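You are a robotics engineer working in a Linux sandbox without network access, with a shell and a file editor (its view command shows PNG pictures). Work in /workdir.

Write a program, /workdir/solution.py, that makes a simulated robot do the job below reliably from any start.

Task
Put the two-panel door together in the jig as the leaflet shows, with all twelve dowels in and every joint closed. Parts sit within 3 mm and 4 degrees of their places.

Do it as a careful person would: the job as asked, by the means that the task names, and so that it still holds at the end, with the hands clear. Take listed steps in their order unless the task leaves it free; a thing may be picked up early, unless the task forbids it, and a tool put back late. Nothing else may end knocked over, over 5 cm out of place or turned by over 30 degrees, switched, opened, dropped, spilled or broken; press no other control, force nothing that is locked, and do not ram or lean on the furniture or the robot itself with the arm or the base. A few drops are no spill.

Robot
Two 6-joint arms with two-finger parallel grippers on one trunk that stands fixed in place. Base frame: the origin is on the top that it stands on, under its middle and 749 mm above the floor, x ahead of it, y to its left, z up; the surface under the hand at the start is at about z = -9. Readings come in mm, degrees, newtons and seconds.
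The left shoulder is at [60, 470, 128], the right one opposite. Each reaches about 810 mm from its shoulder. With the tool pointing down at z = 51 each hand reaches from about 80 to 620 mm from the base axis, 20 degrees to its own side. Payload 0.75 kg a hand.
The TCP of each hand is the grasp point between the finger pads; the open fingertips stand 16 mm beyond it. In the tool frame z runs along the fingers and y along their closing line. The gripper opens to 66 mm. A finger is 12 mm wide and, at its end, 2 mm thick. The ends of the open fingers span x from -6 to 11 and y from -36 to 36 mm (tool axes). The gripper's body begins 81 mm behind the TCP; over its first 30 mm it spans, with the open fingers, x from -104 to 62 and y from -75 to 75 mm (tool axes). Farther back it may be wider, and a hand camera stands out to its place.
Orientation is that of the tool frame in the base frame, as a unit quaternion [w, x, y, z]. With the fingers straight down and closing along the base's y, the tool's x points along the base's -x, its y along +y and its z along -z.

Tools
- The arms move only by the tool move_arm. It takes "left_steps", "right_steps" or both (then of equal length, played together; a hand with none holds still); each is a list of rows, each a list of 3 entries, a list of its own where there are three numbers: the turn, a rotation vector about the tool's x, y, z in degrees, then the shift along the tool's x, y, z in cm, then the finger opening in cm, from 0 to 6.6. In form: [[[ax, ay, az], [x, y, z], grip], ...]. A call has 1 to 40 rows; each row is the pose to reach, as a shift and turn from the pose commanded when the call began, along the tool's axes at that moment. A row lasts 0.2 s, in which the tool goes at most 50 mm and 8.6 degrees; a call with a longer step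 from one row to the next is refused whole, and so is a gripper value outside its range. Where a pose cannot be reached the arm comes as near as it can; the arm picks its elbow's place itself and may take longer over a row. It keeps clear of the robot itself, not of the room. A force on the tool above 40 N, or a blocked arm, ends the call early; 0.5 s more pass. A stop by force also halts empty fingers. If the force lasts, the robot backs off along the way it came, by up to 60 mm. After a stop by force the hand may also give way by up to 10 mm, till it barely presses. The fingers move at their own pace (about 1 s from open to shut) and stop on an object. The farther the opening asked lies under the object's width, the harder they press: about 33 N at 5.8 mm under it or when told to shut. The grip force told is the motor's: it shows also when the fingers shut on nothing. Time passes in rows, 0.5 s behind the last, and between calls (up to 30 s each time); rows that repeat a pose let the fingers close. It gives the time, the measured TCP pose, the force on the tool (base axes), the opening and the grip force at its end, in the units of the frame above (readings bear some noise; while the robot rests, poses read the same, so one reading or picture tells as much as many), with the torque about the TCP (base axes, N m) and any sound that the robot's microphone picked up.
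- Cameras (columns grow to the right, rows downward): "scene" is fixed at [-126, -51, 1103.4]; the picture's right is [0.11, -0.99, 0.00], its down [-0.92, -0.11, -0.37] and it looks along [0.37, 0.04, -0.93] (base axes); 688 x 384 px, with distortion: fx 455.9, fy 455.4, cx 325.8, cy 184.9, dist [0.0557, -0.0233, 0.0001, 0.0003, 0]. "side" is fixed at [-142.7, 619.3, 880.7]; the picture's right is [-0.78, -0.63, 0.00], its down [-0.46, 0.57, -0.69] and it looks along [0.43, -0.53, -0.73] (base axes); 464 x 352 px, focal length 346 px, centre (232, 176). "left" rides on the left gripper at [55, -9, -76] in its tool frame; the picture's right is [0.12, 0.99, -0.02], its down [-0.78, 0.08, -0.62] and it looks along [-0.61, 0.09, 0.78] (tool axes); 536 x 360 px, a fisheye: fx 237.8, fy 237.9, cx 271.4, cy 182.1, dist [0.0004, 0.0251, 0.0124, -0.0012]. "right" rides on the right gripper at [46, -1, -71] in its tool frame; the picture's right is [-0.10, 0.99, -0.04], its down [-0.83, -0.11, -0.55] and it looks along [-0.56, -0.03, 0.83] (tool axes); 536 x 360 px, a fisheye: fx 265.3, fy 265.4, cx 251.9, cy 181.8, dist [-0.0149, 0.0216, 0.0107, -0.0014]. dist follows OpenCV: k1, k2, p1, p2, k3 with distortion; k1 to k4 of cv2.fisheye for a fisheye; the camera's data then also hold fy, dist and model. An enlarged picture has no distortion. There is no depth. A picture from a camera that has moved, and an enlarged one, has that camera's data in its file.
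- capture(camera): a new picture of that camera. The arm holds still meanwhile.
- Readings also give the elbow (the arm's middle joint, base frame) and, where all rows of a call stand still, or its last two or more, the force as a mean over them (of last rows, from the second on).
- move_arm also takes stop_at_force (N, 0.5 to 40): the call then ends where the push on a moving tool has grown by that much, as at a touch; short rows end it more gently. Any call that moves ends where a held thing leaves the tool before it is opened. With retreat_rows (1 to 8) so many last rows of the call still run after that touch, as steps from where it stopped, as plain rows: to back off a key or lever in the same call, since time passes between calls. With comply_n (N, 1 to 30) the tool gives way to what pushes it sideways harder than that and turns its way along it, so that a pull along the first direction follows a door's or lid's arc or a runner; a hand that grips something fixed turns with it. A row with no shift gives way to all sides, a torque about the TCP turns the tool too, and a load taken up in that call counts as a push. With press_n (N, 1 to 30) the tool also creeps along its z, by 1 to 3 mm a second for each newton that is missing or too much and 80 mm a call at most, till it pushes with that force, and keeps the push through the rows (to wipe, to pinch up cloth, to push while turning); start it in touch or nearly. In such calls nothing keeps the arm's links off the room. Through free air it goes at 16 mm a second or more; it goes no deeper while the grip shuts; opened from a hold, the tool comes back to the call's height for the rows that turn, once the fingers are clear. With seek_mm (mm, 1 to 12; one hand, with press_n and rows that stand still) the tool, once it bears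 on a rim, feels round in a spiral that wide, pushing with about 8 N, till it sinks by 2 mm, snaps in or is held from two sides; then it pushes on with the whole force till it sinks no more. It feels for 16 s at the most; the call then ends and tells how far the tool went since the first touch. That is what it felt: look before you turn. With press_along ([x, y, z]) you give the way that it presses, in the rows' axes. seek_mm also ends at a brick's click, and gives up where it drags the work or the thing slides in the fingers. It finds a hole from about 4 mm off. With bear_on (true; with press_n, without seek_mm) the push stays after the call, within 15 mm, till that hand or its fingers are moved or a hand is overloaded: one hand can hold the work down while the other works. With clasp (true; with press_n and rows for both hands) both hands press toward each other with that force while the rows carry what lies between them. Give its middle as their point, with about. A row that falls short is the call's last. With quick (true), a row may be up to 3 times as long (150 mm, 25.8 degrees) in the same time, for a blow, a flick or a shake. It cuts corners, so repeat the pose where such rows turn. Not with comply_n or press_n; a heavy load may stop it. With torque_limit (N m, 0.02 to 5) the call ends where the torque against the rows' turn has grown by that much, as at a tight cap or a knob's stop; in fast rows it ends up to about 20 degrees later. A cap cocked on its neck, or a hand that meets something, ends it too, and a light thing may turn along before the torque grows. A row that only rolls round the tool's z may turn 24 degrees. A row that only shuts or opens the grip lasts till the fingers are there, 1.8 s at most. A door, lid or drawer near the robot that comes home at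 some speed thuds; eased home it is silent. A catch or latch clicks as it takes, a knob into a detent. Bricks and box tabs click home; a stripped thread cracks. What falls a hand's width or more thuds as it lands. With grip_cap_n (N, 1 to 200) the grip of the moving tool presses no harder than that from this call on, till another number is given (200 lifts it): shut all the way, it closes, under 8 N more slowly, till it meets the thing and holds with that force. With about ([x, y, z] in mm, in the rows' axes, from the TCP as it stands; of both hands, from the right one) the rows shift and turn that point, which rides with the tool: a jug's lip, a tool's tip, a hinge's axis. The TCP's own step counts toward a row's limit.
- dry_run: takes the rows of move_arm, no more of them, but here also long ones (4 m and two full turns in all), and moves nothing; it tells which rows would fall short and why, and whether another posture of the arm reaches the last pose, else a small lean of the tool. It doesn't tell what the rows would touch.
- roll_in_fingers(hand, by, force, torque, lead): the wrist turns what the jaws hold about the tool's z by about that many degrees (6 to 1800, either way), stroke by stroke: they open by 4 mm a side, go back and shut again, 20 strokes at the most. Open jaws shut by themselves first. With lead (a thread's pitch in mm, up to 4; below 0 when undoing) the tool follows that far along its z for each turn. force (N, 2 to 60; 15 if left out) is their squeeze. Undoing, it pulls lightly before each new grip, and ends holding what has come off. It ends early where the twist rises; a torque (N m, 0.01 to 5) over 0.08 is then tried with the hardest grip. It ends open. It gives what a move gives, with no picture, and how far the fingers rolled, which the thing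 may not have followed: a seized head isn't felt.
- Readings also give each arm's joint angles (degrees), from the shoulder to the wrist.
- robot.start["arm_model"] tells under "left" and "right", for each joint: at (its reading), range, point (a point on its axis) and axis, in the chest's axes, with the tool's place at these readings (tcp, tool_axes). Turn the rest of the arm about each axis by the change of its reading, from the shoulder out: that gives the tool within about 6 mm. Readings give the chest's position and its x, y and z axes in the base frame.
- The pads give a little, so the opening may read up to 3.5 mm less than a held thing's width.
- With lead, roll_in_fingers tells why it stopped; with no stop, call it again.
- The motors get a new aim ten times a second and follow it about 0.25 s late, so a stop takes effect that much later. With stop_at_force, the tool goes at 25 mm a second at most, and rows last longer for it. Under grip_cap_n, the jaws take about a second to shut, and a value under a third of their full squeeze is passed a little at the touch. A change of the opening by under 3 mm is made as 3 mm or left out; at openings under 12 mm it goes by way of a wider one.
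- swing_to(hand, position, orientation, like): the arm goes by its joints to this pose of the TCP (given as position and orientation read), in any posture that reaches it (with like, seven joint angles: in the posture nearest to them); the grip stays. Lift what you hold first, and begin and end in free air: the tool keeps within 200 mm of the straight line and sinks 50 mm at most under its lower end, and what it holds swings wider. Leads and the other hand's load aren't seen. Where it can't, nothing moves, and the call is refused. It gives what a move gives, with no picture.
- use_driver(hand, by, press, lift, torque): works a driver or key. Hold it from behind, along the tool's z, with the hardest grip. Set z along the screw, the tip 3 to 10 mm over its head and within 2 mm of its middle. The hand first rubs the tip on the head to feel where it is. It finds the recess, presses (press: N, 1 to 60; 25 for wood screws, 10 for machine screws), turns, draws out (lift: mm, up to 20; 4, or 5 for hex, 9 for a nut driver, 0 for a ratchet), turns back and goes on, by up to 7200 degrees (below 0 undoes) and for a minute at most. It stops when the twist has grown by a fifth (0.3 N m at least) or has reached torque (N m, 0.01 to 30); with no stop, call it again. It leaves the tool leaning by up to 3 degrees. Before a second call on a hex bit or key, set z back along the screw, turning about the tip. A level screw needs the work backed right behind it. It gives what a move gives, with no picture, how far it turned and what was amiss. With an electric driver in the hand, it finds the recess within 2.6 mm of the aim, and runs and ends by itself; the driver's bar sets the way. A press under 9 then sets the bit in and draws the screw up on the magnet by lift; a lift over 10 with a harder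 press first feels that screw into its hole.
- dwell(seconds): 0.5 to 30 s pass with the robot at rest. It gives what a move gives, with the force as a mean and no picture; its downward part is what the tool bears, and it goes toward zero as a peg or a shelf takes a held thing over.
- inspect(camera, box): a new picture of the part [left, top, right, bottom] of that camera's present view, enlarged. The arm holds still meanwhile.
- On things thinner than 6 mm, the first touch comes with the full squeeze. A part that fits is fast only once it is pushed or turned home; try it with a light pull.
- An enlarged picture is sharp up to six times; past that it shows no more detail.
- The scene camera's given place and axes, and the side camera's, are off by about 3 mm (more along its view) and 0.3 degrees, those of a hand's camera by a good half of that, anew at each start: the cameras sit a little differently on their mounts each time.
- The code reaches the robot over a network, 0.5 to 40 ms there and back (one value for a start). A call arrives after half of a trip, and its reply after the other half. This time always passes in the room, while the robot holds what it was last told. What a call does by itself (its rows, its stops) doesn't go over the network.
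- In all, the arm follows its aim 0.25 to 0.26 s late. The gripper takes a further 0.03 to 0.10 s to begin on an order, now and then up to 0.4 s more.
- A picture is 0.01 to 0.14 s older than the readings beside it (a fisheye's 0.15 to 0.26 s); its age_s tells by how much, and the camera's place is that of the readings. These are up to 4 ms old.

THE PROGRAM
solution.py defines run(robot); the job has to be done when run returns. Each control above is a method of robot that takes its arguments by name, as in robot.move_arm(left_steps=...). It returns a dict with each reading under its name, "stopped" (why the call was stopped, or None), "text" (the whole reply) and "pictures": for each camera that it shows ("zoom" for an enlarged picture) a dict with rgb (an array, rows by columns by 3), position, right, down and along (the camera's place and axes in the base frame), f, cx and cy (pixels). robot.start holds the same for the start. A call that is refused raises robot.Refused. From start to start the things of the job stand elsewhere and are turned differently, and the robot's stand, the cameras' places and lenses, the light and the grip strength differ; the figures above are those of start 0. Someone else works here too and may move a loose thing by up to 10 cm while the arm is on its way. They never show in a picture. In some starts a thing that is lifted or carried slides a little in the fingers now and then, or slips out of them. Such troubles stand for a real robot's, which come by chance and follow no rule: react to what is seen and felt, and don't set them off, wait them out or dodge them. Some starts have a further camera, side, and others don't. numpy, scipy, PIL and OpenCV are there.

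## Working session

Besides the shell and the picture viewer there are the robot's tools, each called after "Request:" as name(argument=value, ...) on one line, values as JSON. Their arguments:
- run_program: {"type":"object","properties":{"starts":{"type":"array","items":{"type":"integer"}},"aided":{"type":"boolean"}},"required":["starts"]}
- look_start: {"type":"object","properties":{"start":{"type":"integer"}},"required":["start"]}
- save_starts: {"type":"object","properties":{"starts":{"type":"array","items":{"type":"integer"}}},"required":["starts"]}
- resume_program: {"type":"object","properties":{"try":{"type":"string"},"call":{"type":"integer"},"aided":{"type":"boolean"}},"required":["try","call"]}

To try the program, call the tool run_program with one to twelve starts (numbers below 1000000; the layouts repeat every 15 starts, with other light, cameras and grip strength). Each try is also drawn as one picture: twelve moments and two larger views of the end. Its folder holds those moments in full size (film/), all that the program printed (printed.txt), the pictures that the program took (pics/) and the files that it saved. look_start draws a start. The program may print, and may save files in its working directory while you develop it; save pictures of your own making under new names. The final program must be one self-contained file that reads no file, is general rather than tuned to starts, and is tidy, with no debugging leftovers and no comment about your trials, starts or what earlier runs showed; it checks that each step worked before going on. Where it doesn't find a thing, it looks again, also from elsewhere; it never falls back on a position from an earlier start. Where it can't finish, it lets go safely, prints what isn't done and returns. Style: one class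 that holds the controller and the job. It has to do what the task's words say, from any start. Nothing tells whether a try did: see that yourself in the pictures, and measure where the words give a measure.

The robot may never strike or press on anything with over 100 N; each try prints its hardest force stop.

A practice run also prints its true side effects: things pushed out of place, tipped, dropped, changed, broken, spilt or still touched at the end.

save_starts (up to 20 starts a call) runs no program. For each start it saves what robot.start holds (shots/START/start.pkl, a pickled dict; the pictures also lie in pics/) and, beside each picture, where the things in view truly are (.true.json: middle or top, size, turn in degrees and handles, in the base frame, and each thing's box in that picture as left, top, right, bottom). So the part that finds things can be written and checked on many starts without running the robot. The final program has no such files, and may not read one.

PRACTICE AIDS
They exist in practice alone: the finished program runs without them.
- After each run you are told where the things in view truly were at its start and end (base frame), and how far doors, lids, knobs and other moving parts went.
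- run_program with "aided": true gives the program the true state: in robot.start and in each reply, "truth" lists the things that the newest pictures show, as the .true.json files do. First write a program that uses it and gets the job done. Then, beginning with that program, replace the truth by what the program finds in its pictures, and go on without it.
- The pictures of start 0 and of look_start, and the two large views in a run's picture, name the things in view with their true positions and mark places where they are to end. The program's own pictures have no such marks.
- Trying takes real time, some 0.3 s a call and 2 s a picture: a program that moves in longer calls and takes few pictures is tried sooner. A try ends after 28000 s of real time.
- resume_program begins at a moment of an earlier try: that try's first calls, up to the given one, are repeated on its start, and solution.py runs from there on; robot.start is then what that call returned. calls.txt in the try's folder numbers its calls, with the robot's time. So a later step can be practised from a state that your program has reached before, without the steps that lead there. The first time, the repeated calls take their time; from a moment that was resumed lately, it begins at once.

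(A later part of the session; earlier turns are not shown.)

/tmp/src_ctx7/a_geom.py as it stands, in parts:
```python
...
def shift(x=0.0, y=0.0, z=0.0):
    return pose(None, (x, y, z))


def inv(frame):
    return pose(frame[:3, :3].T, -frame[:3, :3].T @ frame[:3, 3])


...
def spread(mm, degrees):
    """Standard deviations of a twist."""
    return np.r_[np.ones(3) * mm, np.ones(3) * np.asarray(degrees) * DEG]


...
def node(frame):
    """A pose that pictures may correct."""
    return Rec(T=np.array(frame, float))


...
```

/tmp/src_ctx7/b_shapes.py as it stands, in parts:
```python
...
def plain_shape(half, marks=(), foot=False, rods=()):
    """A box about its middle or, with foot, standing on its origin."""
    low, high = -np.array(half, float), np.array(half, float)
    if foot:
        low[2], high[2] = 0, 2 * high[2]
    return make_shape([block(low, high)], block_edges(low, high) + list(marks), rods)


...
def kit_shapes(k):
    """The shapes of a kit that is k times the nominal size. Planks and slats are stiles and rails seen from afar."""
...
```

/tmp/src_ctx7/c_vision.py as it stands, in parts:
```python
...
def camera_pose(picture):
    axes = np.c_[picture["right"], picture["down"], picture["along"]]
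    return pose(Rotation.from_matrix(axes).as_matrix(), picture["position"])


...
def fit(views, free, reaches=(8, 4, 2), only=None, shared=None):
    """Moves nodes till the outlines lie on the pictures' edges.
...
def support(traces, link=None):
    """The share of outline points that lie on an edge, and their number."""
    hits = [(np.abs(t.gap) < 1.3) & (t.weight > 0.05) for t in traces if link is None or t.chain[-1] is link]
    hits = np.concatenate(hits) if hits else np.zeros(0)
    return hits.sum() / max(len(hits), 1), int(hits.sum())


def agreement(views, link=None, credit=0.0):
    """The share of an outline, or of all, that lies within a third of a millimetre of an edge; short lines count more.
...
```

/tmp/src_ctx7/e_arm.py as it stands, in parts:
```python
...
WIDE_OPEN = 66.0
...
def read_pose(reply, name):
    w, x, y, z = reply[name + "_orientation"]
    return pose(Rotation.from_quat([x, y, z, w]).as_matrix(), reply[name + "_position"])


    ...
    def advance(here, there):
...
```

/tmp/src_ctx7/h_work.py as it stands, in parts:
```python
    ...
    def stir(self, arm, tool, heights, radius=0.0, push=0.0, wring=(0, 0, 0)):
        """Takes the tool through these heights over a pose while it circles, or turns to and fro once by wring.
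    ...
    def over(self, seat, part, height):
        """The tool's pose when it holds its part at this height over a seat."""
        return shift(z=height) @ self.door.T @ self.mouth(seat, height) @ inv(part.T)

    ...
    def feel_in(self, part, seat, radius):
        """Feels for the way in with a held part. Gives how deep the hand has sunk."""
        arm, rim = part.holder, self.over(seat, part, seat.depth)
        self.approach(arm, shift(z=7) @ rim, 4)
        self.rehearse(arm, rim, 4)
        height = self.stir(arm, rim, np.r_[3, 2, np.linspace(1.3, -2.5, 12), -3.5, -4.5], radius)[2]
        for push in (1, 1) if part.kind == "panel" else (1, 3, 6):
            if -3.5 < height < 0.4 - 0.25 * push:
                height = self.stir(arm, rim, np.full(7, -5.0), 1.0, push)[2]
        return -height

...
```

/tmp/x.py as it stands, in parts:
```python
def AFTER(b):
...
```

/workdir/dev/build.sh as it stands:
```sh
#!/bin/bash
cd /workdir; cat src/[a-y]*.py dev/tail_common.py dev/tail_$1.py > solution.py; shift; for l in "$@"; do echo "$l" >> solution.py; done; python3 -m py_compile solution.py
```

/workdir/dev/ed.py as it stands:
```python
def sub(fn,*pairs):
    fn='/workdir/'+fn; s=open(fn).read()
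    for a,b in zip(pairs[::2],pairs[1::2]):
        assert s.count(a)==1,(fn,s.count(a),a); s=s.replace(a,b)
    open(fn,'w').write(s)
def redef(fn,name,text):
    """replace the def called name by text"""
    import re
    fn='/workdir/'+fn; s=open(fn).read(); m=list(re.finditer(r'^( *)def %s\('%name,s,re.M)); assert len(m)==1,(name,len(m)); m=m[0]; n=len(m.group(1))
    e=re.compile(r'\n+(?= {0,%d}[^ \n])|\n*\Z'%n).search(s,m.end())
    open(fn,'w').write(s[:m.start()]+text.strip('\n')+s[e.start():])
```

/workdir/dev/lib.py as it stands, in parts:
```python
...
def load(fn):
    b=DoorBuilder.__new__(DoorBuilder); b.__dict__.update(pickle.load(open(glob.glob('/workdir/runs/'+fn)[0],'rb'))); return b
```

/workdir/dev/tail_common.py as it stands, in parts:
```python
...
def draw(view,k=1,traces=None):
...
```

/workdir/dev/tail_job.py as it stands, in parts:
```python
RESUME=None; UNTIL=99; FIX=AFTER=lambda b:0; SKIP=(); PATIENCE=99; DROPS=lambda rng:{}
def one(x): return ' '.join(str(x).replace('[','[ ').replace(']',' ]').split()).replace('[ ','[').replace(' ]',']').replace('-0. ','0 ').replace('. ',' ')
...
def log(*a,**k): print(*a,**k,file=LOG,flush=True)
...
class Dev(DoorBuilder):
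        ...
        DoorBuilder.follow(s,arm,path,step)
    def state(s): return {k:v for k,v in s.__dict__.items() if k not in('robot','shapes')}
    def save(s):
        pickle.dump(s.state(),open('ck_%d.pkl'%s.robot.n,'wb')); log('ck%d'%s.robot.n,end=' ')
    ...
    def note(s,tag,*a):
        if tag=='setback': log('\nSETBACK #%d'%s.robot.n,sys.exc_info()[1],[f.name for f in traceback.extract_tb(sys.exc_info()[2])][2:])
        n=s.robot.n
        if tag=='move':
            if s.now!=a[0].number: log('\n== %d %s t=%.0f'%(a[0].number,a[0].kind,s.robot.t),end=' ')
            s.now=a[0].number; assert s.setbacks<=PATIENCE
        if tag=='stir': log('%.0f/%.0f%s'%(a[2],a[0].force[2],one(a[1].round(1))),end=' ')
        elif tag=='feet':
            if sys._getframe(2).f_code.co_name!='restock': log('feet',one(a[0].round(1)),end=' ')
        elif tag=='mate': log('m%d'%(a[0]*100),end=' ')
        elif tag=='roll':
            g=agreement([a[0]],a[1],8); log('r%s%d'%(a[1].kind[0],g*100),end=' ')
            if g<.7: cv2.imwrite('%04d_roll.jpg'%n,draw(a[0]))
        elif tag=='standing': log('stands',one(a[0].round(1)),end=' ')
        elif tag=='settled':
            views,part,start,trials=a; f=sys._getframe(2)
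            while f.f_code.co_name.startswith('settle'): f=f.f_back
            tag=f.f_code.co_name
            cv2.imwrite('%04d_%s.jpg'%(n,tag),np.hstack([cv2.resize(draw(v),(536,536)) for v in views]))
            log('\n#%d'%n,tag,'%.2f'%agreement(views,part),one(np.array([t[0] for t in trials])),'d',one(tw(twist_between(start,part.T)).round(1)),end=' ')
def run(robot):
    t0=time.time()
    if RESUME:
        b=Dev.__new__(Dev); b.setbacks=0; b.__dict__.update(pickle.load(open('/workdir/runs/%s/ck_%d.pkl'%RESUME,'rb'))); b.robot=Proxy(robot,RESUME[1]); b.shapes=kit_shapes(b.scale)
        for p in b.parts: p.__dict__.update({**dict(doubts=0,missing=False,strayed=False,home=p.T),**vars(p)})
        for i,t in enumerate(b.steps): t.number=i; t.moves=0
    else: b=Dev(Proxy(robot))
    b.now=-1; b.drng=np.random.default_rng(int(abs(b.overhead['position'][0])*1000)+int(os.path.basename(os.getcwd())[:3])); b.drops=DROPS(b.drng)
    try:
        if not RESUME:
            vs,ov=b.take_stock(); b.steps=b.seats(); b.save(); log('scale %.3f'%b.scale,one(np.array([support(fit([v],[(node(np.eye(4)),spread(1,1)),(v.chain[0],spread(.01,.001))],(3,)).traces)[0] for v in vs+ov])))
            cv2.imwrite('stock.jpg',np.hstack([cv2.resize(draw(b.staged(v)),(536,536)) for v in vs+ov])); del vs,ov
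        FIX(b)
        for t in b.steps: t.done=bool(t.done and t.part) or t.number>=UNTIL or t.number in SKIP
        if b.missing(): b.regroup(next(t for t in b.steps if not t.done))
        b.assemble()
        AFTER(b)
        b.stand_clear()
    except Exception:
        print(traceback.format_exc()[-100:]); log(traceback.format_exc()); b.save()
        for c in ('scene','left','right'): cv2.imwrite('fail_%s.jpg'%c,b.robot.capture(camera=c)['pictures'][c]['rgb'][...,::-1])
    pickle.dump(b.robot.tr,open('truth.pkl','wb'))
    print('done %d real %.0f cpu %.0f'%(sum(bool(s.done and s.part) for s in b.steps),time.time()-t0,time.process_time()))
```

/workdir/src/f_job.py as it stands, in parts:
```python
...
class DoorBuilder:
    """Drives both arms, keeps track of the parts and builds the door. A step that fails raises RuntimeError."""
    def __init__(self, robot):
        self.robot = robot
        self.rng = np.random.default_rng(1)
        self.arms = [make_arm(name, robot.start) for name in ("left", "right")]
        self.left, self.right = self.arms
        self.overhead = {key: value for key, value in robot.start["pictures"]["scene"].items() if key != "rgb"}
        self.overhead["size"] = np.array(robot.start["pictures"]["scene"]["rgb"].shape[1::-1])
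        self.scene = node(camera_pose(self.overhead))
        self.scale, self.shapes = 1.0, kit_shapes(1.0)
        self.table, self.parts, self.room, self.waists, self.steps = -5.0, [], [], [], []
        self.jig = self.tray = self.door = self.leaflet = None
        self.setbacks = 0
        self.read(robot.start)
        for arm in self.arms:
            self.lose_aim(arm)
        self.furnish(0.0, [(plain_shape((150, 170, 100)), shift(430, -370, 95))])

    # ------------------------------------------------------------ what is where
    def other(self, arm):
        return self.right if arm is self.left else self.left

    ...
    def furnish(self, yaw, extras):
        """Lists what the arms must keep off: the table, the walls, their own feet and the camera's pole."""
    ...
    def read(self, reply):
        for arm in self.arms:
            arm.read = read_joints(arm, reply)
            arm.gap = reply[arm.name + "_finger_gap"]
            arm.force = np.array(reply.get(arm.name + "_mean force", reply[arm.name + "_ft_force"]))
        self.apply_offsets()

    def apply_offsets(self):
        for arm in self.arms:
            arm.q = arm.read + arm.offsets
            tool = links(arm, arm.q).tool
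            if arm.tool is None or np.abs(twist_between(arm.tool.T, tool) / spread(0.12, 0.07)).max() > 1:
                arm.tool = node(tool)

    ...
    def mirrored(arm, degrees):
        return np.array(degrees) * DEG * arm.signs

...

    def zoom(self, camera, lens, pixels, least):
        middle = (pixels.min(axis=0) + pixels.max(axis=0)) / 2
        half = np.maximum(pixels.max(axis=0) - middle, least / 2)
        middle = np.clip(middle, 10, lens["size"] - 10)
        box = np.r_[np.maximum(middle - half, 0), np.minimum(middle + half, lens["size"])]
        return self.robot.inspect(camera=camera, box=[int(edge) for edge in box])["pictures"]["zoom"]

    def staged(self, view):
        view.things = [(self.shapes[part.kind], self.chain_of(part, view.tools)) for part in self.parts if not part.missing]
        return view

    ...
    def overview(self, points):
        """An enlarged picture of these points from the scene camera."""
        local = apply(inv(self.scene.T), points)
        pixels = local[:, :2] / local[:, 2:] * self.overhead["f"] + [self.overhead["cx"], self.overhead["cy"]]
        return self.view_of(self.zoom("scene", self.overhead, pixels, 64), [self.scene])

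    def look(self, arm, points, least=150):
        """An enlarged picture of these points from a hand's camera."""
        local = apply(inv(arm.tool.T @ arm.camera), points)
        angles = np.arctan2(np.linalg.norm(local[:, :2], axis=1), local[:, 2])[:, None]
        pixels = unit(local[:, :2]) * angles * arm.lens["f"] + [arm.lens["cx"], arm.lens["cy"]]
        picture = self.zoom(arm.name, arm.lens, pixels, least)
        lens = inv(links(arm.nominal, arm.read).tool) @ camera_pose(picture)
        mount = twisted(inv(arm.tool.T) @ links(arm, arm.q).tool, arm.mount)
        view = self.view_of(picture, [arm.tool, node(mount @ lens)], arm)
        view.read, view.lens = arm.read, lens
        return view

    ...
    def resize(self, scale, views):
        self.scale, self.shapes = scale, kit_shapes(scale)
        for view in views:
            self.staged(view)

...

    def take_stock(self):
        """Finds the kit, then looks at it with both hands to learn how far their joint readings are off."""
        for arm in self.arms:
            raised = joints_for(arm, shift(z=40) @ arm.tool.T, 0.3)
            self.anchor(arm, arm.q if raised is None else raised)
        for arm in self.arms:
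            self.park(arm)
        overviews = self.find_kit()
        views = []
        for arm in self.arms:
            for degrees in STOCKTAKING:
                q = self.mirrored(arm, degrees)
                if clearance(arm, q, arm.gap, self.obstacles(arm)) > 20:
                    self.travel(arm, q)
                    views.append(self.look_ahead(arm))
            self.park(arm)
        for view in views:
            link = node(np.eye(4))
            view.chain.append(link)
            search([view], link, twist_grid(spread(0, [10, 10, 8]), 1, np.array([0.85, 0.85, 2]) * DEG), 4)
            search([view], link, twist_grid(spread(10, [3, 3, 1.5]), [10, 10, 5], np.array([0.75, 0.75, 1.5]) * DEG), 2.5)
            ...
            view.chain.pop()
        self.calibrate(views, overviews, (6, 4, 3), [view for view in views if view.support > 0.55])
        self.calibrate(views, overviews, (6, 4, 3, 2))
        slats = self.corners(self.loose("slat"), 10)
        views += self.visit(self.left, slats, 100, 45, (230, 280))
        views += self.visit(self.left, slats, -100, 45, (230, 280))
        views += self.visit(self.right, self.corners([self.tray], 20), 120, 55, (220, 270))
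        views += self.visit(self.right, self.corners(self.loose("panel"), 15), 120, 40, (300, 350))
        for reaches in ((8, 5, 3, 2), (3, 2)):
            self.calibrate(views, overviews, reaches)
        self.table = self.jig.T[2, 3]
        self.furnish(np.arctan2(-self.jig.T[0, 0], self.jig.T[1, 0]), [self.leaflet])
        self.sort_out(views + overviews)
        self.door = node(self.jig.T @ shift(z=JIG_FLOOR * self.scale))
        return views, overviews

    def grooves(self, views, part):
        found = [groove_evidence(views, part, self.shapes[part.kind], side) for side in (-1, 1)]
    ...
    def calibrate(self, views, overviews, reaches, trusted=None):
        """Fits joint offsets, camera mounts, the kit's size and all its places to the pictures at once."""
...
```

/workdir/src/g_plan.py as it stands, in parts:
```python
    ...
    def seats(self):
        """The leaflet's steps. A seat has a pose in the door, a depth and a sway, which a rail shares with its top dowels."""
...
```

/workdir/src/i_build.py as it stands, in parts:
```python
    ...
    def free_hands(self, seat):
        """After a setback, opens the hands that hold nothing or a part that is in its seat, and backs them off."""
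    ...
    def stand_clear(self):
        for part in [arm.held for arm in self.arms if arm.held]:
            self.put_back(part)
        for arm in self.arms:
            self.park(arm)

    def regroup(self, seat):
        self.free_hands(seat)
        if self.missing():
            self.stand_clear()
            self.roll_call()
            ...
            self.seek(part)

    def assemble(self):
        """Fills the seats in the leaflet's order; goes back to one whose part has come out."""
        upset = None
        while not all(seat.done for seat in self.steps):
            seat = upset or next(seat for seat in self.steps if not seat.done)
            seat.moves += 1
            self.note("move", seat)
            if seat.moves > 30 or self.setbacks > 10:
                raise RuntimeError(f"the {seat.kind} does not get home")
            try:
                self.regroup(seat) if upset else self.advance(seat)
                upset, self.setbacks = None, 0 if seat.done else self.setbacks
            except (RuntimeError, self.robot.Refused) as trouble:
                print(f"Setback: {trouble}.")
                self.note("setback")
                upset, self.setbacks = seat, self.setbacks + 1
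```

```bash
cd /workdir && sed -n '/== 18/,$p' runs/042_start129/log.txt | sed -E 's/A\[[^]]*\] ?//g; s/m[0-9]+ //g; s/\[0\.[0-9 .]+\] d/d/' | cut -c1-420; for s in 115 116 117 118 122 125; do sed -n '/== 18/,$p' runs/042_start$s/log.txt | grep -oE "feet \[[^]]*\]" | tr '\n' ' '; echo; done; grep -n "def make_arm" -A24 src/e_arm.py
```

```text
== 18 stile t=3258 
#1035 take 0.97 d [-0.1 0.2 -0.3 0.1 0 -0.1] ck1039 
#1045 hand_over 0.98 d [0.1 0.4 -0.7 1.4 -0.1 -0.2] ck1051 
#1076 put 0.98 d [0.8 -0.1 -0.1 0.3 -0.2 0.1] feet [15.4 14.3] 0/1[0.4 -1.5 3.8] 0/0[1 -0.3 -4.4] 
#1096 put 0.99 d [0 -0.2 0.2 -0.2 1.3 -0.] feet [-8.2 0.4] 0/1[1 -0.8 3.5] 0/1[-0.8 -0.5 0.4] 0/2[0.8 -0.7 5.5] 0/5[0.4 -1 -0.4] 1/4[-0.8 0.1 -1.] 3/3[-0.9 1.1 -5.2] 
#1124 put 0.98 d [0.3 0 0.2 0 -2.5 -0.] feet [1.3 -13.] 0/2[0.4 -0.7 6.3] 0/0[0 -1 -1.4] 1/1[-1 0.6 -5.1] 
#1149 put 0.95 d [-0.5 0.6 -0.3 -0.2 -2.1 -0.2] feet [1.4 -11.2] 0/-1[0.9 0.7 3.3] 0/5[0 -1 0.3] 0/0[0.6 -1.3 5.1] 0/2[-1.6 -0.7 0.6] 
#1178 put 0.99 d [0 -0.4 -0.2 -0.1 0.3 0.1] feet [3.3 7.2] 0/0[-1.1 0 3.2] 0/0[-0.1 -0.2 -0.6] 1/3[-0.5 -0.6 -3.9] 
#1198 put 0.97 d [-0.5 0.1 0.1 0.3 -1.7 -0.] feet [1.3 -9.2] 0/-0[0.3 -0.2 4.7] 0/2[1.1 -0.2 -0.9] 1/-0[-0.3 0.9 -4.] 
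#1219 put 0.98 d [0.4 0 0.3 0 -1.7 -0.] feet [1.2 -9.7] 0/0[-0.8 0.5 4.1] 0/4[0.7 -0.5 1.4] 0/-1[0.2 -0.6 2.6] 0/3[-0.7 -0.6 1.3] 
#1244 put 0.99 d [0.6 0 -0.6 -0.3 0.2 -0.] feet [5.4 6.3] 0/0[-0.9 -0.5 2.] 0/2[-0.2 0.1 0.3] 0/0[0.2 0.3 4.7] 0/3[-0.4 -0.7 -0.3] 1/2[-1 0.4 -4.8] 
SETBACK #1251 the stile does not go in ['advance', 'advance', 'put']
feet [-5.1 -4.4] 
#1273 standing 0.97 d [-1 -0.1 6.8 -0.4 -0.2 0.] stands [[-0.1 0.9 0.6] [-0.1 1.1 0.6]] 0/1[0.4 1 6.7] 0/1[-0.7 -0.1 3.1] 0/5[0.5 0.1 0.6] 0/3[-0.3 0.5 8.] 0/4[0.8 -0.6 3.8] 0/5[-0.4 0.7 0.] 2/7[-0.1 0.1 1.8] 2/4[-0.1 0.7 1.6] 4/7[-0.2 0.1 1.8] 4/8[-0.3 0.9 1.4] 6/11[0 0 1.7] 6/9[-0.6 1.1 1.4] 10/17[-0.3 -0.1 1.7] 10/14[-1.6 1.2 1.4] 14/18[-1 -0.3 1.6] 14/16[-2.1 1.2 1.4] 18/20[-0.8 -0.1 1.5] 18/22[-2.8 1.3 1.3] ck13
#1324 standing 0.98 d [0 -0.2 0 0 0 -0.] stands [[-0.1 1.1 0.5] [-0.1 1.3 0.6]] ck1324 
feet [12.7 13.3] feet [-0.6 -9.2] feet [-1.3 -9.9] feet [1.2 6.3] feet [-6.7 -2.5] 
feet [13.9 15.7] feet [1.3 -11.3] feet [0.7 -8.6] feet [1.4 -8.6] feet [-4.5 -9.8] 
feet [12.5 13.4] feet [2.8 4.9] feet [0.5 7.3] feet [-1.9 -7.2] 
feet [15.6 14.4] feet [-3.5 -3.9] 
feet [15.2 14.1] feet [-12.7 1.5] feet [3 6.1] feet [-12.9 -2.9] 
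feet [14 15.3] feet [-5.4 -5.3] 
78:def make_arm(name, start):
79-    side = 1 if name == "left" else -1
80-    arm = Rec(name=name, side=side, signs=np.array([-side, 1, 1, -side, 1, -side]),
81-              shoulder=np.round(np.array(start["arm_model"][name]["point"][1]) + start["chest position"]),
82-              offsets=np.zeros(6), mount=np.zeros(6), heading=np.zeros(6), bias=np.zeros(6), samples=0, wear=0,
83-              grip=WIDE_OPEN, held=None, aim=None, tool=None)
84-    arm.base = arm.footing = shift(*arm.shoulder)
85-    arm.nominal = Rec(base=arm.base)
86-    arm.lens = {key: value for key, value in start["pictures"][name].items() if key != "rgb"}
87-    arm.lens["size"] = np.array(start["pictures"][name]["rgb"].shape[1::-1])
88-    arm.camera = inv(read_pose(start, name)) @ camera_pose(arm.lens)
89-    return arm
90-
91-
92-# ---------------------------------------------------------------- keeping clear
93-
94-def skin(body, pitch):
95-    """Points all over a solid with eight corners."""
96-    cube = body.corners.reshape(2, 2, 2, 3)
97-    counts = [int(np.linalg.norm(np.diff(cube, axis=axis), axis=-1).max() / pitch) + 2 for axis in range(3)]
98-    grid = np.array(list(itertools.product(*[np.linspace(0, 1, count) for count in counts])))
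99-    grid = grid[((grid == 0) | (grid == 1)).any(axis=1)]
100-    shares = np.stack([1 - grid, grid], axis=2)
101-    return np.einsum("ni,nj,nk,ijkc->nc", shares[:, 0], shares[:, 1], shares[:, 2], cube)
102-
```

```bash
cd /workdir && cat > /tmp/e.py <<'E'
exec(open('/workdir/dev/ed.py').read())
sub('src/h_work.py','''        for push in (1, 1) if part.kind == "panel" else (1, 3, 6):
            if -3.5 < height < 0.4 - 0.25 * push:
                height = self.stir(arm, rim, np.full(7, -5.0), 1.0, push)[2]
''','''        for push in (1, 1) if part.kind == "panel" else (1, 3, 6):
            if -enough < height < 0.4 - 0.25 * push:
                height = self.stir(arm, rim, np.full(7, max(-enough - 1.5, height - 5)), 1.0, push)[2]
''','''        """Feels for the way in with a held part. Gives how deep the hand has sunk."""
        arm, rim = part.holder, self.over(seat, part, seat.depth)
''','''        """Feels for the way in with a held part. Gives how deep the hand has sunk.

        The top stile pivots in the fingers, so its middle has to sink deeper before both ends are in.
        """
        arm, rim, enough = part.holder, self.over(seat, part, seat.depth), 7.7 if seat is self.steps[-1] else 3.5
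''')
sub('src/f_job.py','''        self.overhead = {key: value for key, value in robot.start["pictures"]["scene"].items() if key != "rgb"}
        self.overhead["size"] = np.array(robot.start["pictures"]["scene"]["rgb"].shape[1::-1])
        self.scene = node(camera_pose(self.overhead))
''','','self.jig = self.tray = self.door = self.leaflet = None','self.overhead = self.scene = self.jig = self.tray = self.door = self.leaflet = None',
'''        self.furnish(0.0, [(plain_shape((150, 170, 100)), shift(430, -370, 95))])
''','',
'def zoom(self, camera, lens, pixels, least):','def zoom(self, lens, pixels, least):','inspect(camera=camera,','inspect(camera=lens["name"],',
'self.zoom("scene", self.overhead, pixels, 64)','self.zoom(self.overhead, pixels, 64)','self.zoom(arm.name, arm.lens, pixels, least)','self.zoom(arm.lens, pixels, least)',
'''    def take_stock(self):
        """Finds the kit, then looks at it with both hands to learn how far their joint readings are off."""
        for arm in self.arms:
''','''    def take_stock(self, camera):
        """Finds the kit with a fixed camera, then looks at it with both hands to learn how far their readings are off."""
        self.overhead = lens_of(self.robot.start, camera)
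        self.scene, self.parts = node(camera_pose(self.overhead)), []
        self.furnish(0.0, [(plain_shape((150, 170, 100)), shift(430, -370, 95))])
        for arm in self.arms:
            forget_errors(arm)
        self.apply_offsets()
        for arm in self.arms:
''','''                q = self.mirrored(arm, degrees)
''','''                q = self.mirrored(arm, degrees + self.setbacks * self.rng.uniform(-4, 4, 6))
''','''        for reaches in ((8, 5, 3, 2), (3, 2)):
            self.calibrate(views, overviews, reaches)
''','''        for reaches in ((8, 5, 3, 2), (3, 2)):
            self.calibrate(views, overviews, reaches)
        self.note("stock", views, overviews)
        for part in self.parts:
            if agreement(views + overviews, part) < 0.45:
                raise RuntimeError(f"the {part.kind} is not seen clearly")
''','''        return views, overviews

''','''        self.steps = self.seats()

''','''        self.apply_offsets()
        return result''','''        self.apply_offsets()''')
redef('src/e_arm.py','make_arm','''
def lens_of(start, name):
    picture = start["pictures"][name]
    return {**picture, "rgb": None, "name": name, "size": np.array(picture["rgb"].shape[1::-1])}


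def forget_errors(arm):
    """Takes an arm's joint readings, its footing and its camera's mount at face value."""
    arm.offsets, arm.mount = np.zeros(6), np.zeros(6)
    arm.base = arm.footing = arm.nominal.base


def make_arm(name, start):
    side = 1 if name == "left" else -1
    shoulder = np.round(np.array(start["arm_model"][name]["point"][1]) + start["chest position"])
    arm = Rec(name=name, side=side, signs=np.array([-side, 1, 1, -side, 1, -side]), shoulder=shoulder,
              nominal=Rec(base=shift(*shoulder)), lens=lens_of(start, name), heading=np.zeros(6), bias=np.zeros(6),
              samples=0, wear=0, grip=WIDE_OPEN, held=None, aim=None, tool=None)
    arm.camera = inv(read_pose(start, name)) @ camera_pose(arm.lens)
    forget_errors(arm)
    return arm
''')
s=open('src/i_build.py').read().rstrip('\n')
open('src/i_build.py','w').write(s+'''

    def get_ready(self):
        """Takes stock; if that fails, it looks again from other postures and, where there is one, with the side camera."""
        for self.setbacks, camera in enumerate(("scene", "side", "scene")):
            try:
                self.take_stock(camera if camera in self.robot.start["pictures"] else "scene")
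                self.setbacks = 0
                return
            except (RuntimeError, self.robot.Refused) as trouble:
                print(f"Setback: {trouble}.")
        raise RuntimeError("the kit cannot be made out")

    def give_up(self):
        """Sets down what the hands hold, takes them clear and tells what is left to do."""
        left = [seat for seat in self.steps if not seat.done]
        for _ in range(3 * bool(left)):
            try:
                self.free_hands(left[0])
                self.stand_clear()
                break
            except (RuntimeError, self.robot.Refused) as trouble:
                print(f"Setback: {trouble}.")
        print("Not done:", ", ".join(f"{seat.kind} (step {seat.number + 1})" for seat in left) or "the door")

    def build(self):
        try:
            self.get_ready()
            self.assemble()
        except RuntimeError as trouble:
            print(f"Giving up: {trouble}.")
            return self.give_up()
        print("The door is together.")


def run(robot):
    DoorBuilder(robot).build()
''')
sub('src/i_build.py','''        while not all(seat.done for seat in self.steps):
            seat = upset or''','''        while upset or not all(seat.done for seat in self.steps):
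            seat = upset or''','''                self.regroup(seat) if upset else self.advance(seat)
''','''                self.regroup(seat) if upset else self.advance(seat)
                if all(other.done for other in self.steps):
                    self.stand_clear()
''','''goes back to one whose part has come out."""''','''goes back to one whose part has come out. Ends with the hands clear."""''')
sub('dev/tail_job.py','''            vs,ov=b.take_stock(); b.steps=b.seats(); b.save(); log('scale %.3f'%b.scale,one(np.array([support(fit([v],[(node(np.eye(4)),spread(1,1)),(v.chain[0],spread(.01,.001))],(3,)).traces)[0] for v in vs+ov])))
            cv2.imwrite('stock.jpg',np.hstack([cv2.resize(draw(b.staged(v)),(536,536)) for v in vs+ov])); del vs,ov
''','''            READY(b); b.save()
''','FIX=AFTER=lambda b:0;','FIX=AFTER=lambda b:0; READY=lambda b:b.get_ready();',
'''        elif tag=='mate':''','''        elif tag=='stock':
            vs=a[0]+a[1]; log('scale %.3f'%s.scale,s.overhead['name'],'views',one(np.array([agreement([v]) for v in vs])),'parts',one(np.array([agreement(vs,p) for p in s.parts])))
            cv2.imwrite('stock%d.jpg'%n,np.hstack([cv2.resize(draw(s.staged(v)),(536,536)) for v in vs]))
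        elif tag=='mate':''')
E
python3 /tmp/e.py; sed -n '/def assemble/,/def get_ready/p' src/i_build.py; ls shots | head -20; for d in shots/*; do ls $d/pics | grep -c "side.png" | tr '\n' ' '; done; for d in runs/04[1-4]*; do [ -f $d/pics/000_side.png ] && echo -n "${d#*start} "; done
```

```text
    def assemble(self):
        """Fills the seats in the leaflet's order; goes back to one whose part has come out. Ends with the hands clear."""
        upset = None
        while upset or not all(seat.done for seat in self.steps):
            seat = upset or next(seat for seat in self.steps if not seat.done)
            seat.moves += 1
            self.note("move", seat)
            if seat.moves > 30 or self.setbacks > 10:
                raise RuntimeError(f"the {seat.kind} does not get home")
            try:
                self.regroup(seat) if upset else self.advance(seat)
                if all(other.done for other in self.steps):
                    self.stand_clear()
                upset, self.setbacks = None, 0 if seat.done else self.setbacks
            except (RuntimeError, self.robot.Refused) as trouble:
                print(f"Setback: {trouble}.")
                self.note("setback")
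                upset, self.setbacks = seat, self.setbacks + 1

    def get_ready(self):
0
1
10
11
12
13
14
2
3
4
5
6
7
8
9
1 1 1 1 1 1 1 1 1 1 1 1 1 1 1 100 101 102 103 104 105 108 109 111 112 113 114 115 116 117 118 119 121 122 125 129 130 131 132 133 135 136 137 138 
```

```bash
cd /workdir && python3 - <<'E'
exec(open('/workdir/dev/ed.py').read())
s=open('src/i_build.py').read().replace('except (RuntimeError, self.robot.Refused) as trouble','except self.troubles as trouble').replace('''except RuntimeError as trouble:
            print(f"Giving''','''except self.troubles as trouble:
            print(f"Giving''')
open('src/i_build.py','w').write(s)
sub('src/f_job.py','        self.robot = robot\n','        self.robot, self.troubles = robot, (RuntimeError, ValueError, cv2.error, robot.Refused)\n')
sub('dev/tail_job.py',"not in('robot','shapes')","not in('robot','shapes','troubles')","b.shapes=kit_shapes(b.scale)\n","b.shapes=kit_shapes(b.scale); b.troubles=(RuntimeError,ValueError,cv2.error,robot.Refused); b.overhead.setdefault('name','scene'); b.left.lens['name']='left'; b.right.lens['name']='right'\n")
E
cat > /tmp/x.py <<'E'
def READY(b):
    for cam in ('side','scene'):
        try: b.take_stock(cam)
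        except RuntimeError as e: log('FAILED',cam,e)
        b.setbacks+=1
    b.setbacks=0
E
dev/build.sh job UNTIL=0 "$(cat /tmp/x.py)"
```

```text
(no output)
```

Request:
run_program(starts=[0,2,5,7,11,14], aided=true)

```text
start 0: the program crashed; ended at 0 s after 0 calls; force stops 0; side effects: none; picture: runs/045_start0/film.png
truly, at the start (base frame, mm): door stile middle [368.0, -67.0, -1.0], turned -94.0 degrees; door stile middle [250.0, 0.0, 0.0], turned -94.0 degrees; single-grooved rail middle [347.0, 327.0, 5.0], turned 88.0 degrees; twin-grooved rail middle [324.0, 249.0, 5.0], turned 86.0 degrees; single-grooved rail middle [357.0, 397.0, 5.0], turned -89.0 degrees; door panel middle [354.0, -377.0, 84.0], turned -94.0 degrees; door panel middle [414.0, -381.0, 84.0], turned -94.0 degrees; fluted dowel middle [223.0, -297.0, 12.0], turned -94.0 degrees; fluted dowel middle [221.0, -325.0, 12.0], turned -94.0 degrees; fluted dowel middle [219.0, -353.0, 12.0], turned -94.0 degrees; fluted dowel middle [217.0, -381.0, 12.0], turned -94.0 degrees; fluted dowel middle [215.0, -409.0, 12.0], turned -94.0 degrees; fluted dowel middle [213.0, -436.0, 12.0], turned -94.0 degrees; fluted dowel middle [255.0, -299.0, 12.0], turned -94.0 degrees; fluted dowel middle [253.0, -327.0, 12.0], turned -94.0 degrees; fluted dowel middle [251.0, -355.0, 12.0], turned -94.0 degrees
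truly, at the end (base frame, mm): door stile middle [368.0, -67.0, -1.0], turned -94.0 degrees; door stile middle [250.0, 0.0, 0.0], turned -94.0 degrees; single-grooved rail middle [347.0, 327.0, 5.0], turned 88.0 degrees; twin-grooved rail middle [324.0, 249.0, 5.0], turned 86.0 degrees; single-grooved rail middle [357.0, 397.0, 5.0], turned -89.0 degrees; door panel middle [354.0, -377.0, 84.0], turned -94.0 degrees; door panel middle [414.0, -381.0, 84.0], turned -94.0 degrees; fluted dowel middle [223.0, -297.0, 12.0], turned -94.0 degrees; fluted dowel middle [221.0, -325.0, 12.0], turned -94.0 degrees; fluted dowel middle [219.0, -353.0, 12.0], turned -94.0 degrees; fluted dowel middle [217.0, -381.0, 12.0], turned -94.0 degrees; fluted dowel middle [215.0, -409.0, 12.0], turned -94.0 degrees; fluted dowel middle [213.0, -436.0, 12.0], turned -94.0 degrees; fluted dowel middle [255.0, -299.0, 12.0], turned -94.0 degrees; fluted dowel middle [253.0, -327.0, 12.0], turned -94.0 degrees; fluted dowel middle [251.0, -355.0, 12.0], turned -94.0 degrees
Traceback (most recent call last):
  File "solution.py", line 2453, in run
    b.now=-1; b.drng=np.random.default_rng(int(abs(b.overhead['position'][0])*1000)+int(os.path.basename(os.getcwd())[:3])); b.drops=DROPS(b.drng)
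                                                   ~~~~~~~~~~^^^^^^^^^^^^
TypeError: 'NoneType' object is not subscriptable

start 2: the program crashed; ended at 0 s after 0 calls; force stops 0; side effects: none; picture: runs/045_start2/film.png
truly, at the start (base frame, mm): door stile middle [428.0, -43.0, -2.0], turned -73.0 degrees; door stile middle [217.0, -56.0, -1.0], turned -94.0 degrees; single-grooved rail middle [334.0, 239.0, 4.0], turned -80.0 degrees; twin-grooved rail middle [303.0, 310.0, 4.0], turned -89.0 degrees; single-grooved rail middle [298.0, 395.0, 4.0], turned -73.0 degrees; door panel middle [375.0, -372.0, 87.0], turned -90.0 degrees; door panel middle [443.0, -372.0, 87.0], turned -90.0 degrees; fluted dowel middle [245.0, -358.0, 12.0], turned -90.0 degrees; fluted dowel middle [245.0, -387.0, 12.0], turned -90.0 degrees; fluted dowel middle [246.0, -415.0, 12.0], turned -90.0 degrees; fluted dowel middle [246.0, -444.0, 12.0], turned -90.0 degrees; fluted dowel middle [278.0, -386.0, 12.0], turned -90.0 degrees; fluted dowel middle [278.0, -415.0, 12.0], turned -90.0 degrees; fluted dowel middle [278.0, -444.0, 12.0], turned -90.0 degrees; door leaflet middle [606.0, 302.0, 123.0], turned -76.0 degrees
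truly, at the end (base frame, mm): door stile middle [428.0, -43.0, -2.0], turned -73.0 degrees; door stile middle [217.0, -56.0, -1.0], turned -94.0 degrees; single-grooved rail middle [334.0, 239.0, 4.0], turned -80.0 degrees; twin-grooved rail middle [303.0, 310.0, 4.0], turned -89.0 degrees; single-grooved rail middle [298.0, 395.0, 4.0], turned -73.0 degrees; door panel middle [375.0, -372.0, 87.0], turned -90.0 degrees; door panel middle [443.0, -372.0, 87.0], turned -90.0 degrees; fluted dowel middle [245.0, -358.0, 12.0], turned -90.0 degrees; fluted dowel middle [245.0, -387.0, 12.0], turned -90.0 degrees; fluted dowel middle [246.0, -415.0, 12.0], turned -90.0 degrees; fluted dowel middle [246.0, -444.0, 12.0], turned -90.0 degrees; fluted dowel middle [278.0, -386.0, 12.0], turned -90.0 degrees; fluted dowel middle [278.0, -415.0, 12.0], turned -90.0 degrees; fluted dowel middle [278.0, -444.0, 12.0], turned -90.0 degrees; door leaflet middle [606.0, 302.0, 123.0], turned -76.0 degrees
Traceback (most recent call last):
  File "solution.py", line 2453, in run
    b.now=-1; b.drng=np.random.default_rng(int(abs(b.overhead['position'][0])*1000)+int(os.path.basename(os.getcwd())[:3])); b.drops=DROPS(b.drng)
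                                                   ~~~~~~~~~~^^^^^^^^^^^^
TypeError: 'NoneType' object is not subscriptable

start 5: the program crashed; ended at 0 s after 0 calls; force stops 0; side effects: none; picture: runs/045_start5/film.png
truly, at the start (base frame, mm): door stile middle [386.0, -18.0, 5.0], turned -86.0 degrees; door stile middle [132.0, 24.0, 2.0], turned -99.0 degrees; single-grooved rail middle [319.0, 291.0, 10.0], turned -93.0 degrees; twin-grooved rail middle [321.0, 355.0, 10.0], turned -88.0 degrees; single-grooved rail middle [330.0, 441.0, 10.0], turned -105.0 degrees; door panel middle [321.0, -341.0, 91.0], turned -95.0 degrees; door panel middle [387.0, -346.0, 91.0], turned -95.0 degrees; fluted dowel middle [192.0, -259.0, 17.0], turned -95.0 degrees; fluted dowel middle [190.0, -287.0, 17.0], turned -95.0 degrees; fluted dowel middle [187.0, -316.0, 17.0], turned -95.0 degrees; fluted dowel middle [185.0, -344.0, 17.0], turned -95.0 degrees; fluted dowel middle [183.0, -372.0, 17.0], turned -95.0 degrees; fluted dowel middle [180.0, -400.0, 17.0], turned -95.0 degrees; fluted dowel middle [224.0, -262.0, 17.0], turned -95.0 degrees; fluted dowel middle [222.0, -290.0, 17.0], turned -95.0 degrees; fluted dowel middle [219.0, -318.0, 17.0], turned -95.0 degrees
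truly, at the end (base frame, mm): door stile middle [386.0, -18.0, 5.0], turned -86.0 degrees; door stile middle [132.0, 24.0, 2.0], turned -99.0 degrees; single-grooved rail middle [319.0, 291.0, 10.0], turned -93.0 degrees; twin-grooved rail middle [321.0, 355.0, 10.0], turned -88.0 degrees; single-grooved rail middle [330.0, 441.0, 10.0], turned -105.0 degrees; door panel middle [321.0, -341.0, 91.0], turned -95.0 degrees; door panel middle [387.0, -346.0, 91.0], turned -95.0 degrees; fluted dowel middle [192.0, -259.0, 17.0], turned -95.0 degrees; fluted dowel middle [190.0, -287.0, 17.0], turned -95.0 degrees; fluted dowel middle [187.0, -316.0, 17.0], turned -95.0 degrees; fluted dowel middle [185.0, -344.0, 17.0], turned -95.0 degrees; fluted dowel middle [183.0, -372.0, 17.0], turned -95.0 degrees; fluted dowel middle [180.0, -400.0, 17.0], turned -95.0 degrees; fluted dowel middle [224.0, -262.0, 17.0], turned -95.0 degrees; fluted dowel middle [222.0, -290.0, 17.0], turned -95.0 degrees; fluted dowel middle [219.0, -318.0, 17.0], turned -95.0 degrees
Traceback (most recent call last):
  File "solution.py", line 2453, in run
    b.now=-1; b.drng=np.random.default_rng(int(abs(b.overhead['position'][0])*1000)+int(os.path.basename(os.getcwd())[:3])); b.drops=DROPS(b.drng)
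                                                   ~~~~~~~~~~^^^^^^^^^^^^
TypeError: 'NoneType' object is not subscriptable

start 7: the program crashed; ended at 0 s after 0 calls; force stops 0; side effects: none; picture: runs/045_start7/film.png
truly, at the start (base frame, mm): door stile middle [423.0, -42.0, 7.0], turned -78.0 degrees; door stile middle [233.0, 10.0, 8.0], turned -89.0 degrees; single-grooved rail middle [324.0, 247.0, 13.0], turned -87.0 degrees; twin-grooved rail middle [325.0, 312.0, 13.0], turned -93.0 degrees; single-grooved rail middle [331.0, 396.0, 13.0], turned -103.0 degrees; door panel middle [352.0, -393.0, 93.0], turned -94.0 degrees; door panel middle [412.0, -396.0, 93.0], turned -94.0 degrees; fluted dowel middle [221.0, -313.0, 20.0], turned -94.0 degrees; fluted dowel middle [219.0, -342.0, 20.0], turned -94.0 degrees; fluted dowel middle [216.0, -398.0, 20.0], turned -94.0 degrees; fluted dowel middle [214.0, -426.0, 20.0], turned -94.0 degrees; fluted dowel middle [212.0, -454.0, 20.0], turned -94.0 degrees; fluted dowel middle [253.0, -316.0, 20.0], turned -94.0 degrees; fluted dowel middle [244.0, -456.0, 20.0], turned -94.0 degrees; door leaflet middle [683.0, 291.0, 123.0], turned -95.0 degrees
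truly, at the end (base frame, mm): door stile middle [423.0, -42.0, 7.0], turned -78.0 degrees; door stile middle [233.0, 10.0, 8.0], turned -89.0 degrees; single-grooved rail middle [324.0, 247.0, 13.0], turned -87.0 degrees; twin-grooved rail middle [325.0, 312.0, 13.0], turned -93.0 degrees; single-grooved rail middle [331.0, 396.0, 13.0], turned -103.0 degrees; door panel middle [352.0, -393.0, 93.0], turned -94.0 degrees; door panel middle [412.0, -396.0, 93.0], turned -94.0 degrees; fluted dowel middle [221.0, -313.0, 20.0], turned -94.0 degrees; fluted dowel middle [219.0, -342.0, 20.0], turned -94.0 degrees; fluted dowel middle [216.0, -398.0, 20.0], turned -94.0 degrees; fluted dowel middle [214.0, -426.0, 20.0], turned -94.0 degrees; fluted dowel middle [212.0, -454.0, 20.0], turned -94.0 degrees; fluted dowel middle [253.0, -316.0, 20.0], turned -94.0 degrees; fluted dowel middle [244.0, -456.0, 20.0], turned -94.0 degrees; door leaflet middle [683.0, 291.0, 123.0], turned -95.0 degrees
Traceback (most recent call last):
  File "solution.py", line 2453, in run
    b.now=-1; b.drng=np.random.default_rng(int(abs(b.overhead['position'][0])*1000)+int(os.path.basename(os.getcwd())[:3])); b.drops=DROPS(b.drng)
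                                                   ~~~~~~~~~~^^^^^^^^^^^^
TypeError: 'NoneType' object is not subscriptable

start 11: the program crashed; ended at 0 s after 0 calls; force stops 0; side effects: none; picture: runs/045_start11/film.png
truly, at the start (base frame, mm): door stile middle [363.0, -48.0, 3.0], turned -95.0 degrees; door stile middle [215.0, 43.0, 3.0], turned -89.0 degrees; single-grooved rail middle [299.0, 281.0, 8.0], turned -95.0 degrees; twin-grooved rail middle [293.0, 354.0, 8.0], turned -92.0 degrees; single-grooved rail middle [283.0, 414.0, 8.0], turned -91.0 degrees; door panel middle [336.0, -352.0, 92.0], turned -92.0 degrees; door panel middle [400.0, -354.0, 92.0], turned -92.0 degrees; fluted dowel middle [203.0, -274.0, 16.0], turned -92.0 degrees; fluted dowel middle [202.0, -304.0, 16.0], turned -92.0 degrees; fluted dowel middle [202.0, -333.0, 16.0], turned -92.0 degrees; fluted dowel middle [201.0, -363.0, 16.0], turned -92.0 degrees; fluted dowel middle [200.0, -393.0, 16.0], turned -92.0 degrees; fluted dowel middle [199.0, -422.0, 16.0], turned -92.0 degrees; fluted dowel middle [237.0, -275.0, 16.0], turned -92.0 degrees; fluted dowel middle [236.0, -305.0, 16.0], turned -92.0 degrees; fluted dowel middle [233.0, -394.0, 16.0], turned -92.0 degrees
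truly, at the end (base frame, mm): door stile middle [363.0, -48.0, 3.0], turned -95.0 degrees; door stile middle [215.0, 43.0, 3.0], turned -89.0 degrees; single-grooved rail middle [299.0, 281.0, 8.0], turned -95.0 degrees; twin-grooved rail middle [293.0, 354.0, 8.0], turned -92.0 degrees; single-grooved rail middle [283.0, 414.0, 8.0], turned -91.0 degrees; door panel middle [336.0, -352.0, 92.0], turned -92.0 degrees; door panel middle [400.0, -354.0, 92.0], turned -92.0 degrees; fluted dowel middle [203.0, -274.0, 16.0], turned -92.0 degrees; fluted dowel middle [202.0, -304.0, 16.0], turned -92.0 degrees; fluted dowel middle [202.0, -333.0, 16.0], turned -92.0 degrees; fluted dowel middle [201.0, -363.0, 16.0], turned -92.0 degrees; fluted dowel middle [200.0, -393.0, 16.0], turned -92.0 degrees; fluted dowel middle [199.0, -422.0, 16.0], turned -92.0 degrees; fluted dowel middle [237.0, -275.0, 16.0], turned -92.0 degrees; fluted dowel middle [236.0, -305.0, 16.0], turned -92.0 degrees; fluted dowel middle [233.0, -394.0, 16.0], turned -92.0 degrees
Traceback (most recent call last):
  File "solution.py", line 2453, in run
    b.now=-1; b.drng=np.random.default_rng(int(abs(b.overhead['position'][0])*1000)+int(os.path.basename(os.getcwd())[:3])); b.drops=DROPS(b.drng)
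                                                   ~~~~~~~~~~^^^^^^^^^^^^
TypeError: 'NoneType' object is not subscriptable

start 14: the program crashed; ended at 0 s after 0 calls; force stops 0; side effects: none; picture: runs/045_start14/film.png
truly, at the start (base frame, mm): door stile middle [389.0, -57.0, 9.0], turned -84.0 degrees; door stile middle [182.0, -5.0, 8.0], turned -93.0 degrees; single-grooved rail middle [326.0, 314.0, 14.0], turned -96.0 degrees; twin-grooved rail middle [329.0, 392.0, 14.0], turned -88.0 degrees; single-grooved rail middle [327.0, 243.0, 14.0], turned -103.0 degrees; door panel middle [351.0, -389.0, 99.0], turned -93.0 degrees; door panel middle [415.0, -392.0, 99.0], turned -93.0 degrees; fluted dowel middle [219.0, -309.0, 22.0], turned -93.0 degrees; fluted dowel middle [218.0, -339.0, 22.0], turned -93.0 degrees; fluted dowel middle [216.0, -368.0, 22.0], turned -93.0 degrees; fluted dowel middle [215.0, -398.0, 22.0], turned -93.0 degrees; fluted dowel middle [214.0, -428.0, 22.0], turned -93.0 degrees; fluted dowel middle [212.0, -458.0, 22.0], turned -93.0 degrees; fluted dowel middle [253.0, -310.0, 22.0], turned -93.0 degrees; fluted dowel middle [252.0, -340.0, 22.0], turned -93.0 degrees; fluted dowel middle [250.0, -370.0, 22.0], turned -93.0 degrees
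truly, at the end (base frame, mm): door stile middle [389.0, -57.0, 9.0], turned -84.0 degrees; door stile middle [182.0, -5.0, 8.0], turned -93.0 degrees; single-grooved rail middle [326.0, 314.0, 14.0], turned -96.0 degrees; twin-grooved rail middle [329.0, 392.0, 14.0], turned -88.0 degrees; single-grooved rail middle [327.0, 243.0, 14.0], turned -103.0 degrees; door panel middle [351.0, -389.0, 99.0], turned -93.0 degrees; door panel middle [415.0, -392.0, 99.0], turned -93.0 degrees; fluted dowel middle [219.0, -309.0, 22.0], turned -93.0 degrees; fluted dowel middle [218.0, -339.0, 22.0], turned -93.0 degrees; fluted dowel middle [216.0, -368.0, 22.0], turned -93.0 degrees; fluted dowel middle [215.0, -398.0, 22.0], turned -93.0 degrees; fluted dowel middle [214.0, -428.0, 22.0], turned -93.0 degrees; fluted dowel middle [212.0, -458.0, 22.0], turned -93.0 degrees; fluted dowel middle [253.0, -310.0, 22.0], turned -93.0 degrees; fluted dowel middle [252.0, -340.0, 22.0], turned -93.0 degrees; fluted dowel middle [250.0, -370.0, 22.0], turned -93.0 degrees
Traceback (most recent call last):
  File "solution.py", line 2453, in run
    b.now=-1; b.drng=np.random.default_rng(int(abs(b.overhead['position'][0])*1000)+int(os.path.basename(os.getcwd())[:3])); b.drops=DROPS(b.drng)
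                                                   ~~~~~~~~~~^^^^^^^^^^^^
TypeError: 'NoneType' object is not subscriptable
```

```bash
cd /workdir && sed -i "s/int(abs(b.overhead\['position'\]\[0\])\*1000)/int(b.left.lens['f']*1000)/" dev/tail_job.py && cat > dev/smoke.py <<'E'
import runpy,pickle,os,sys
os.makedirs('/tmp/999_smoke',exist_ok=True); os.chdir('/tmp/999_smoke')
class Stop(BaseException): pass
class R:
    class Refused(Exception): pass
    start=pickle.load(open('/workdir/shots/0/start.pkl','rb')); n=0
    def __getattr__(s,name):
        def f(**k):
            s.n+=1
            if name=='inspect' or s.n>6: raise Stop(name)
            return dict(s.start,stopped=None,text='')
        return f
try: runpy.run_path('/workdir/solution.py')['run'](R()); print('smoke: returned')
except Stop as e: print('smoke ok',e)
E
echo 'python3 dev/smoke.py' >> dev/build.sh; dev/build.sh job UNTIL=0 "$(cat /tmp/x.py)"
```

```text
smoke ok inspect
```

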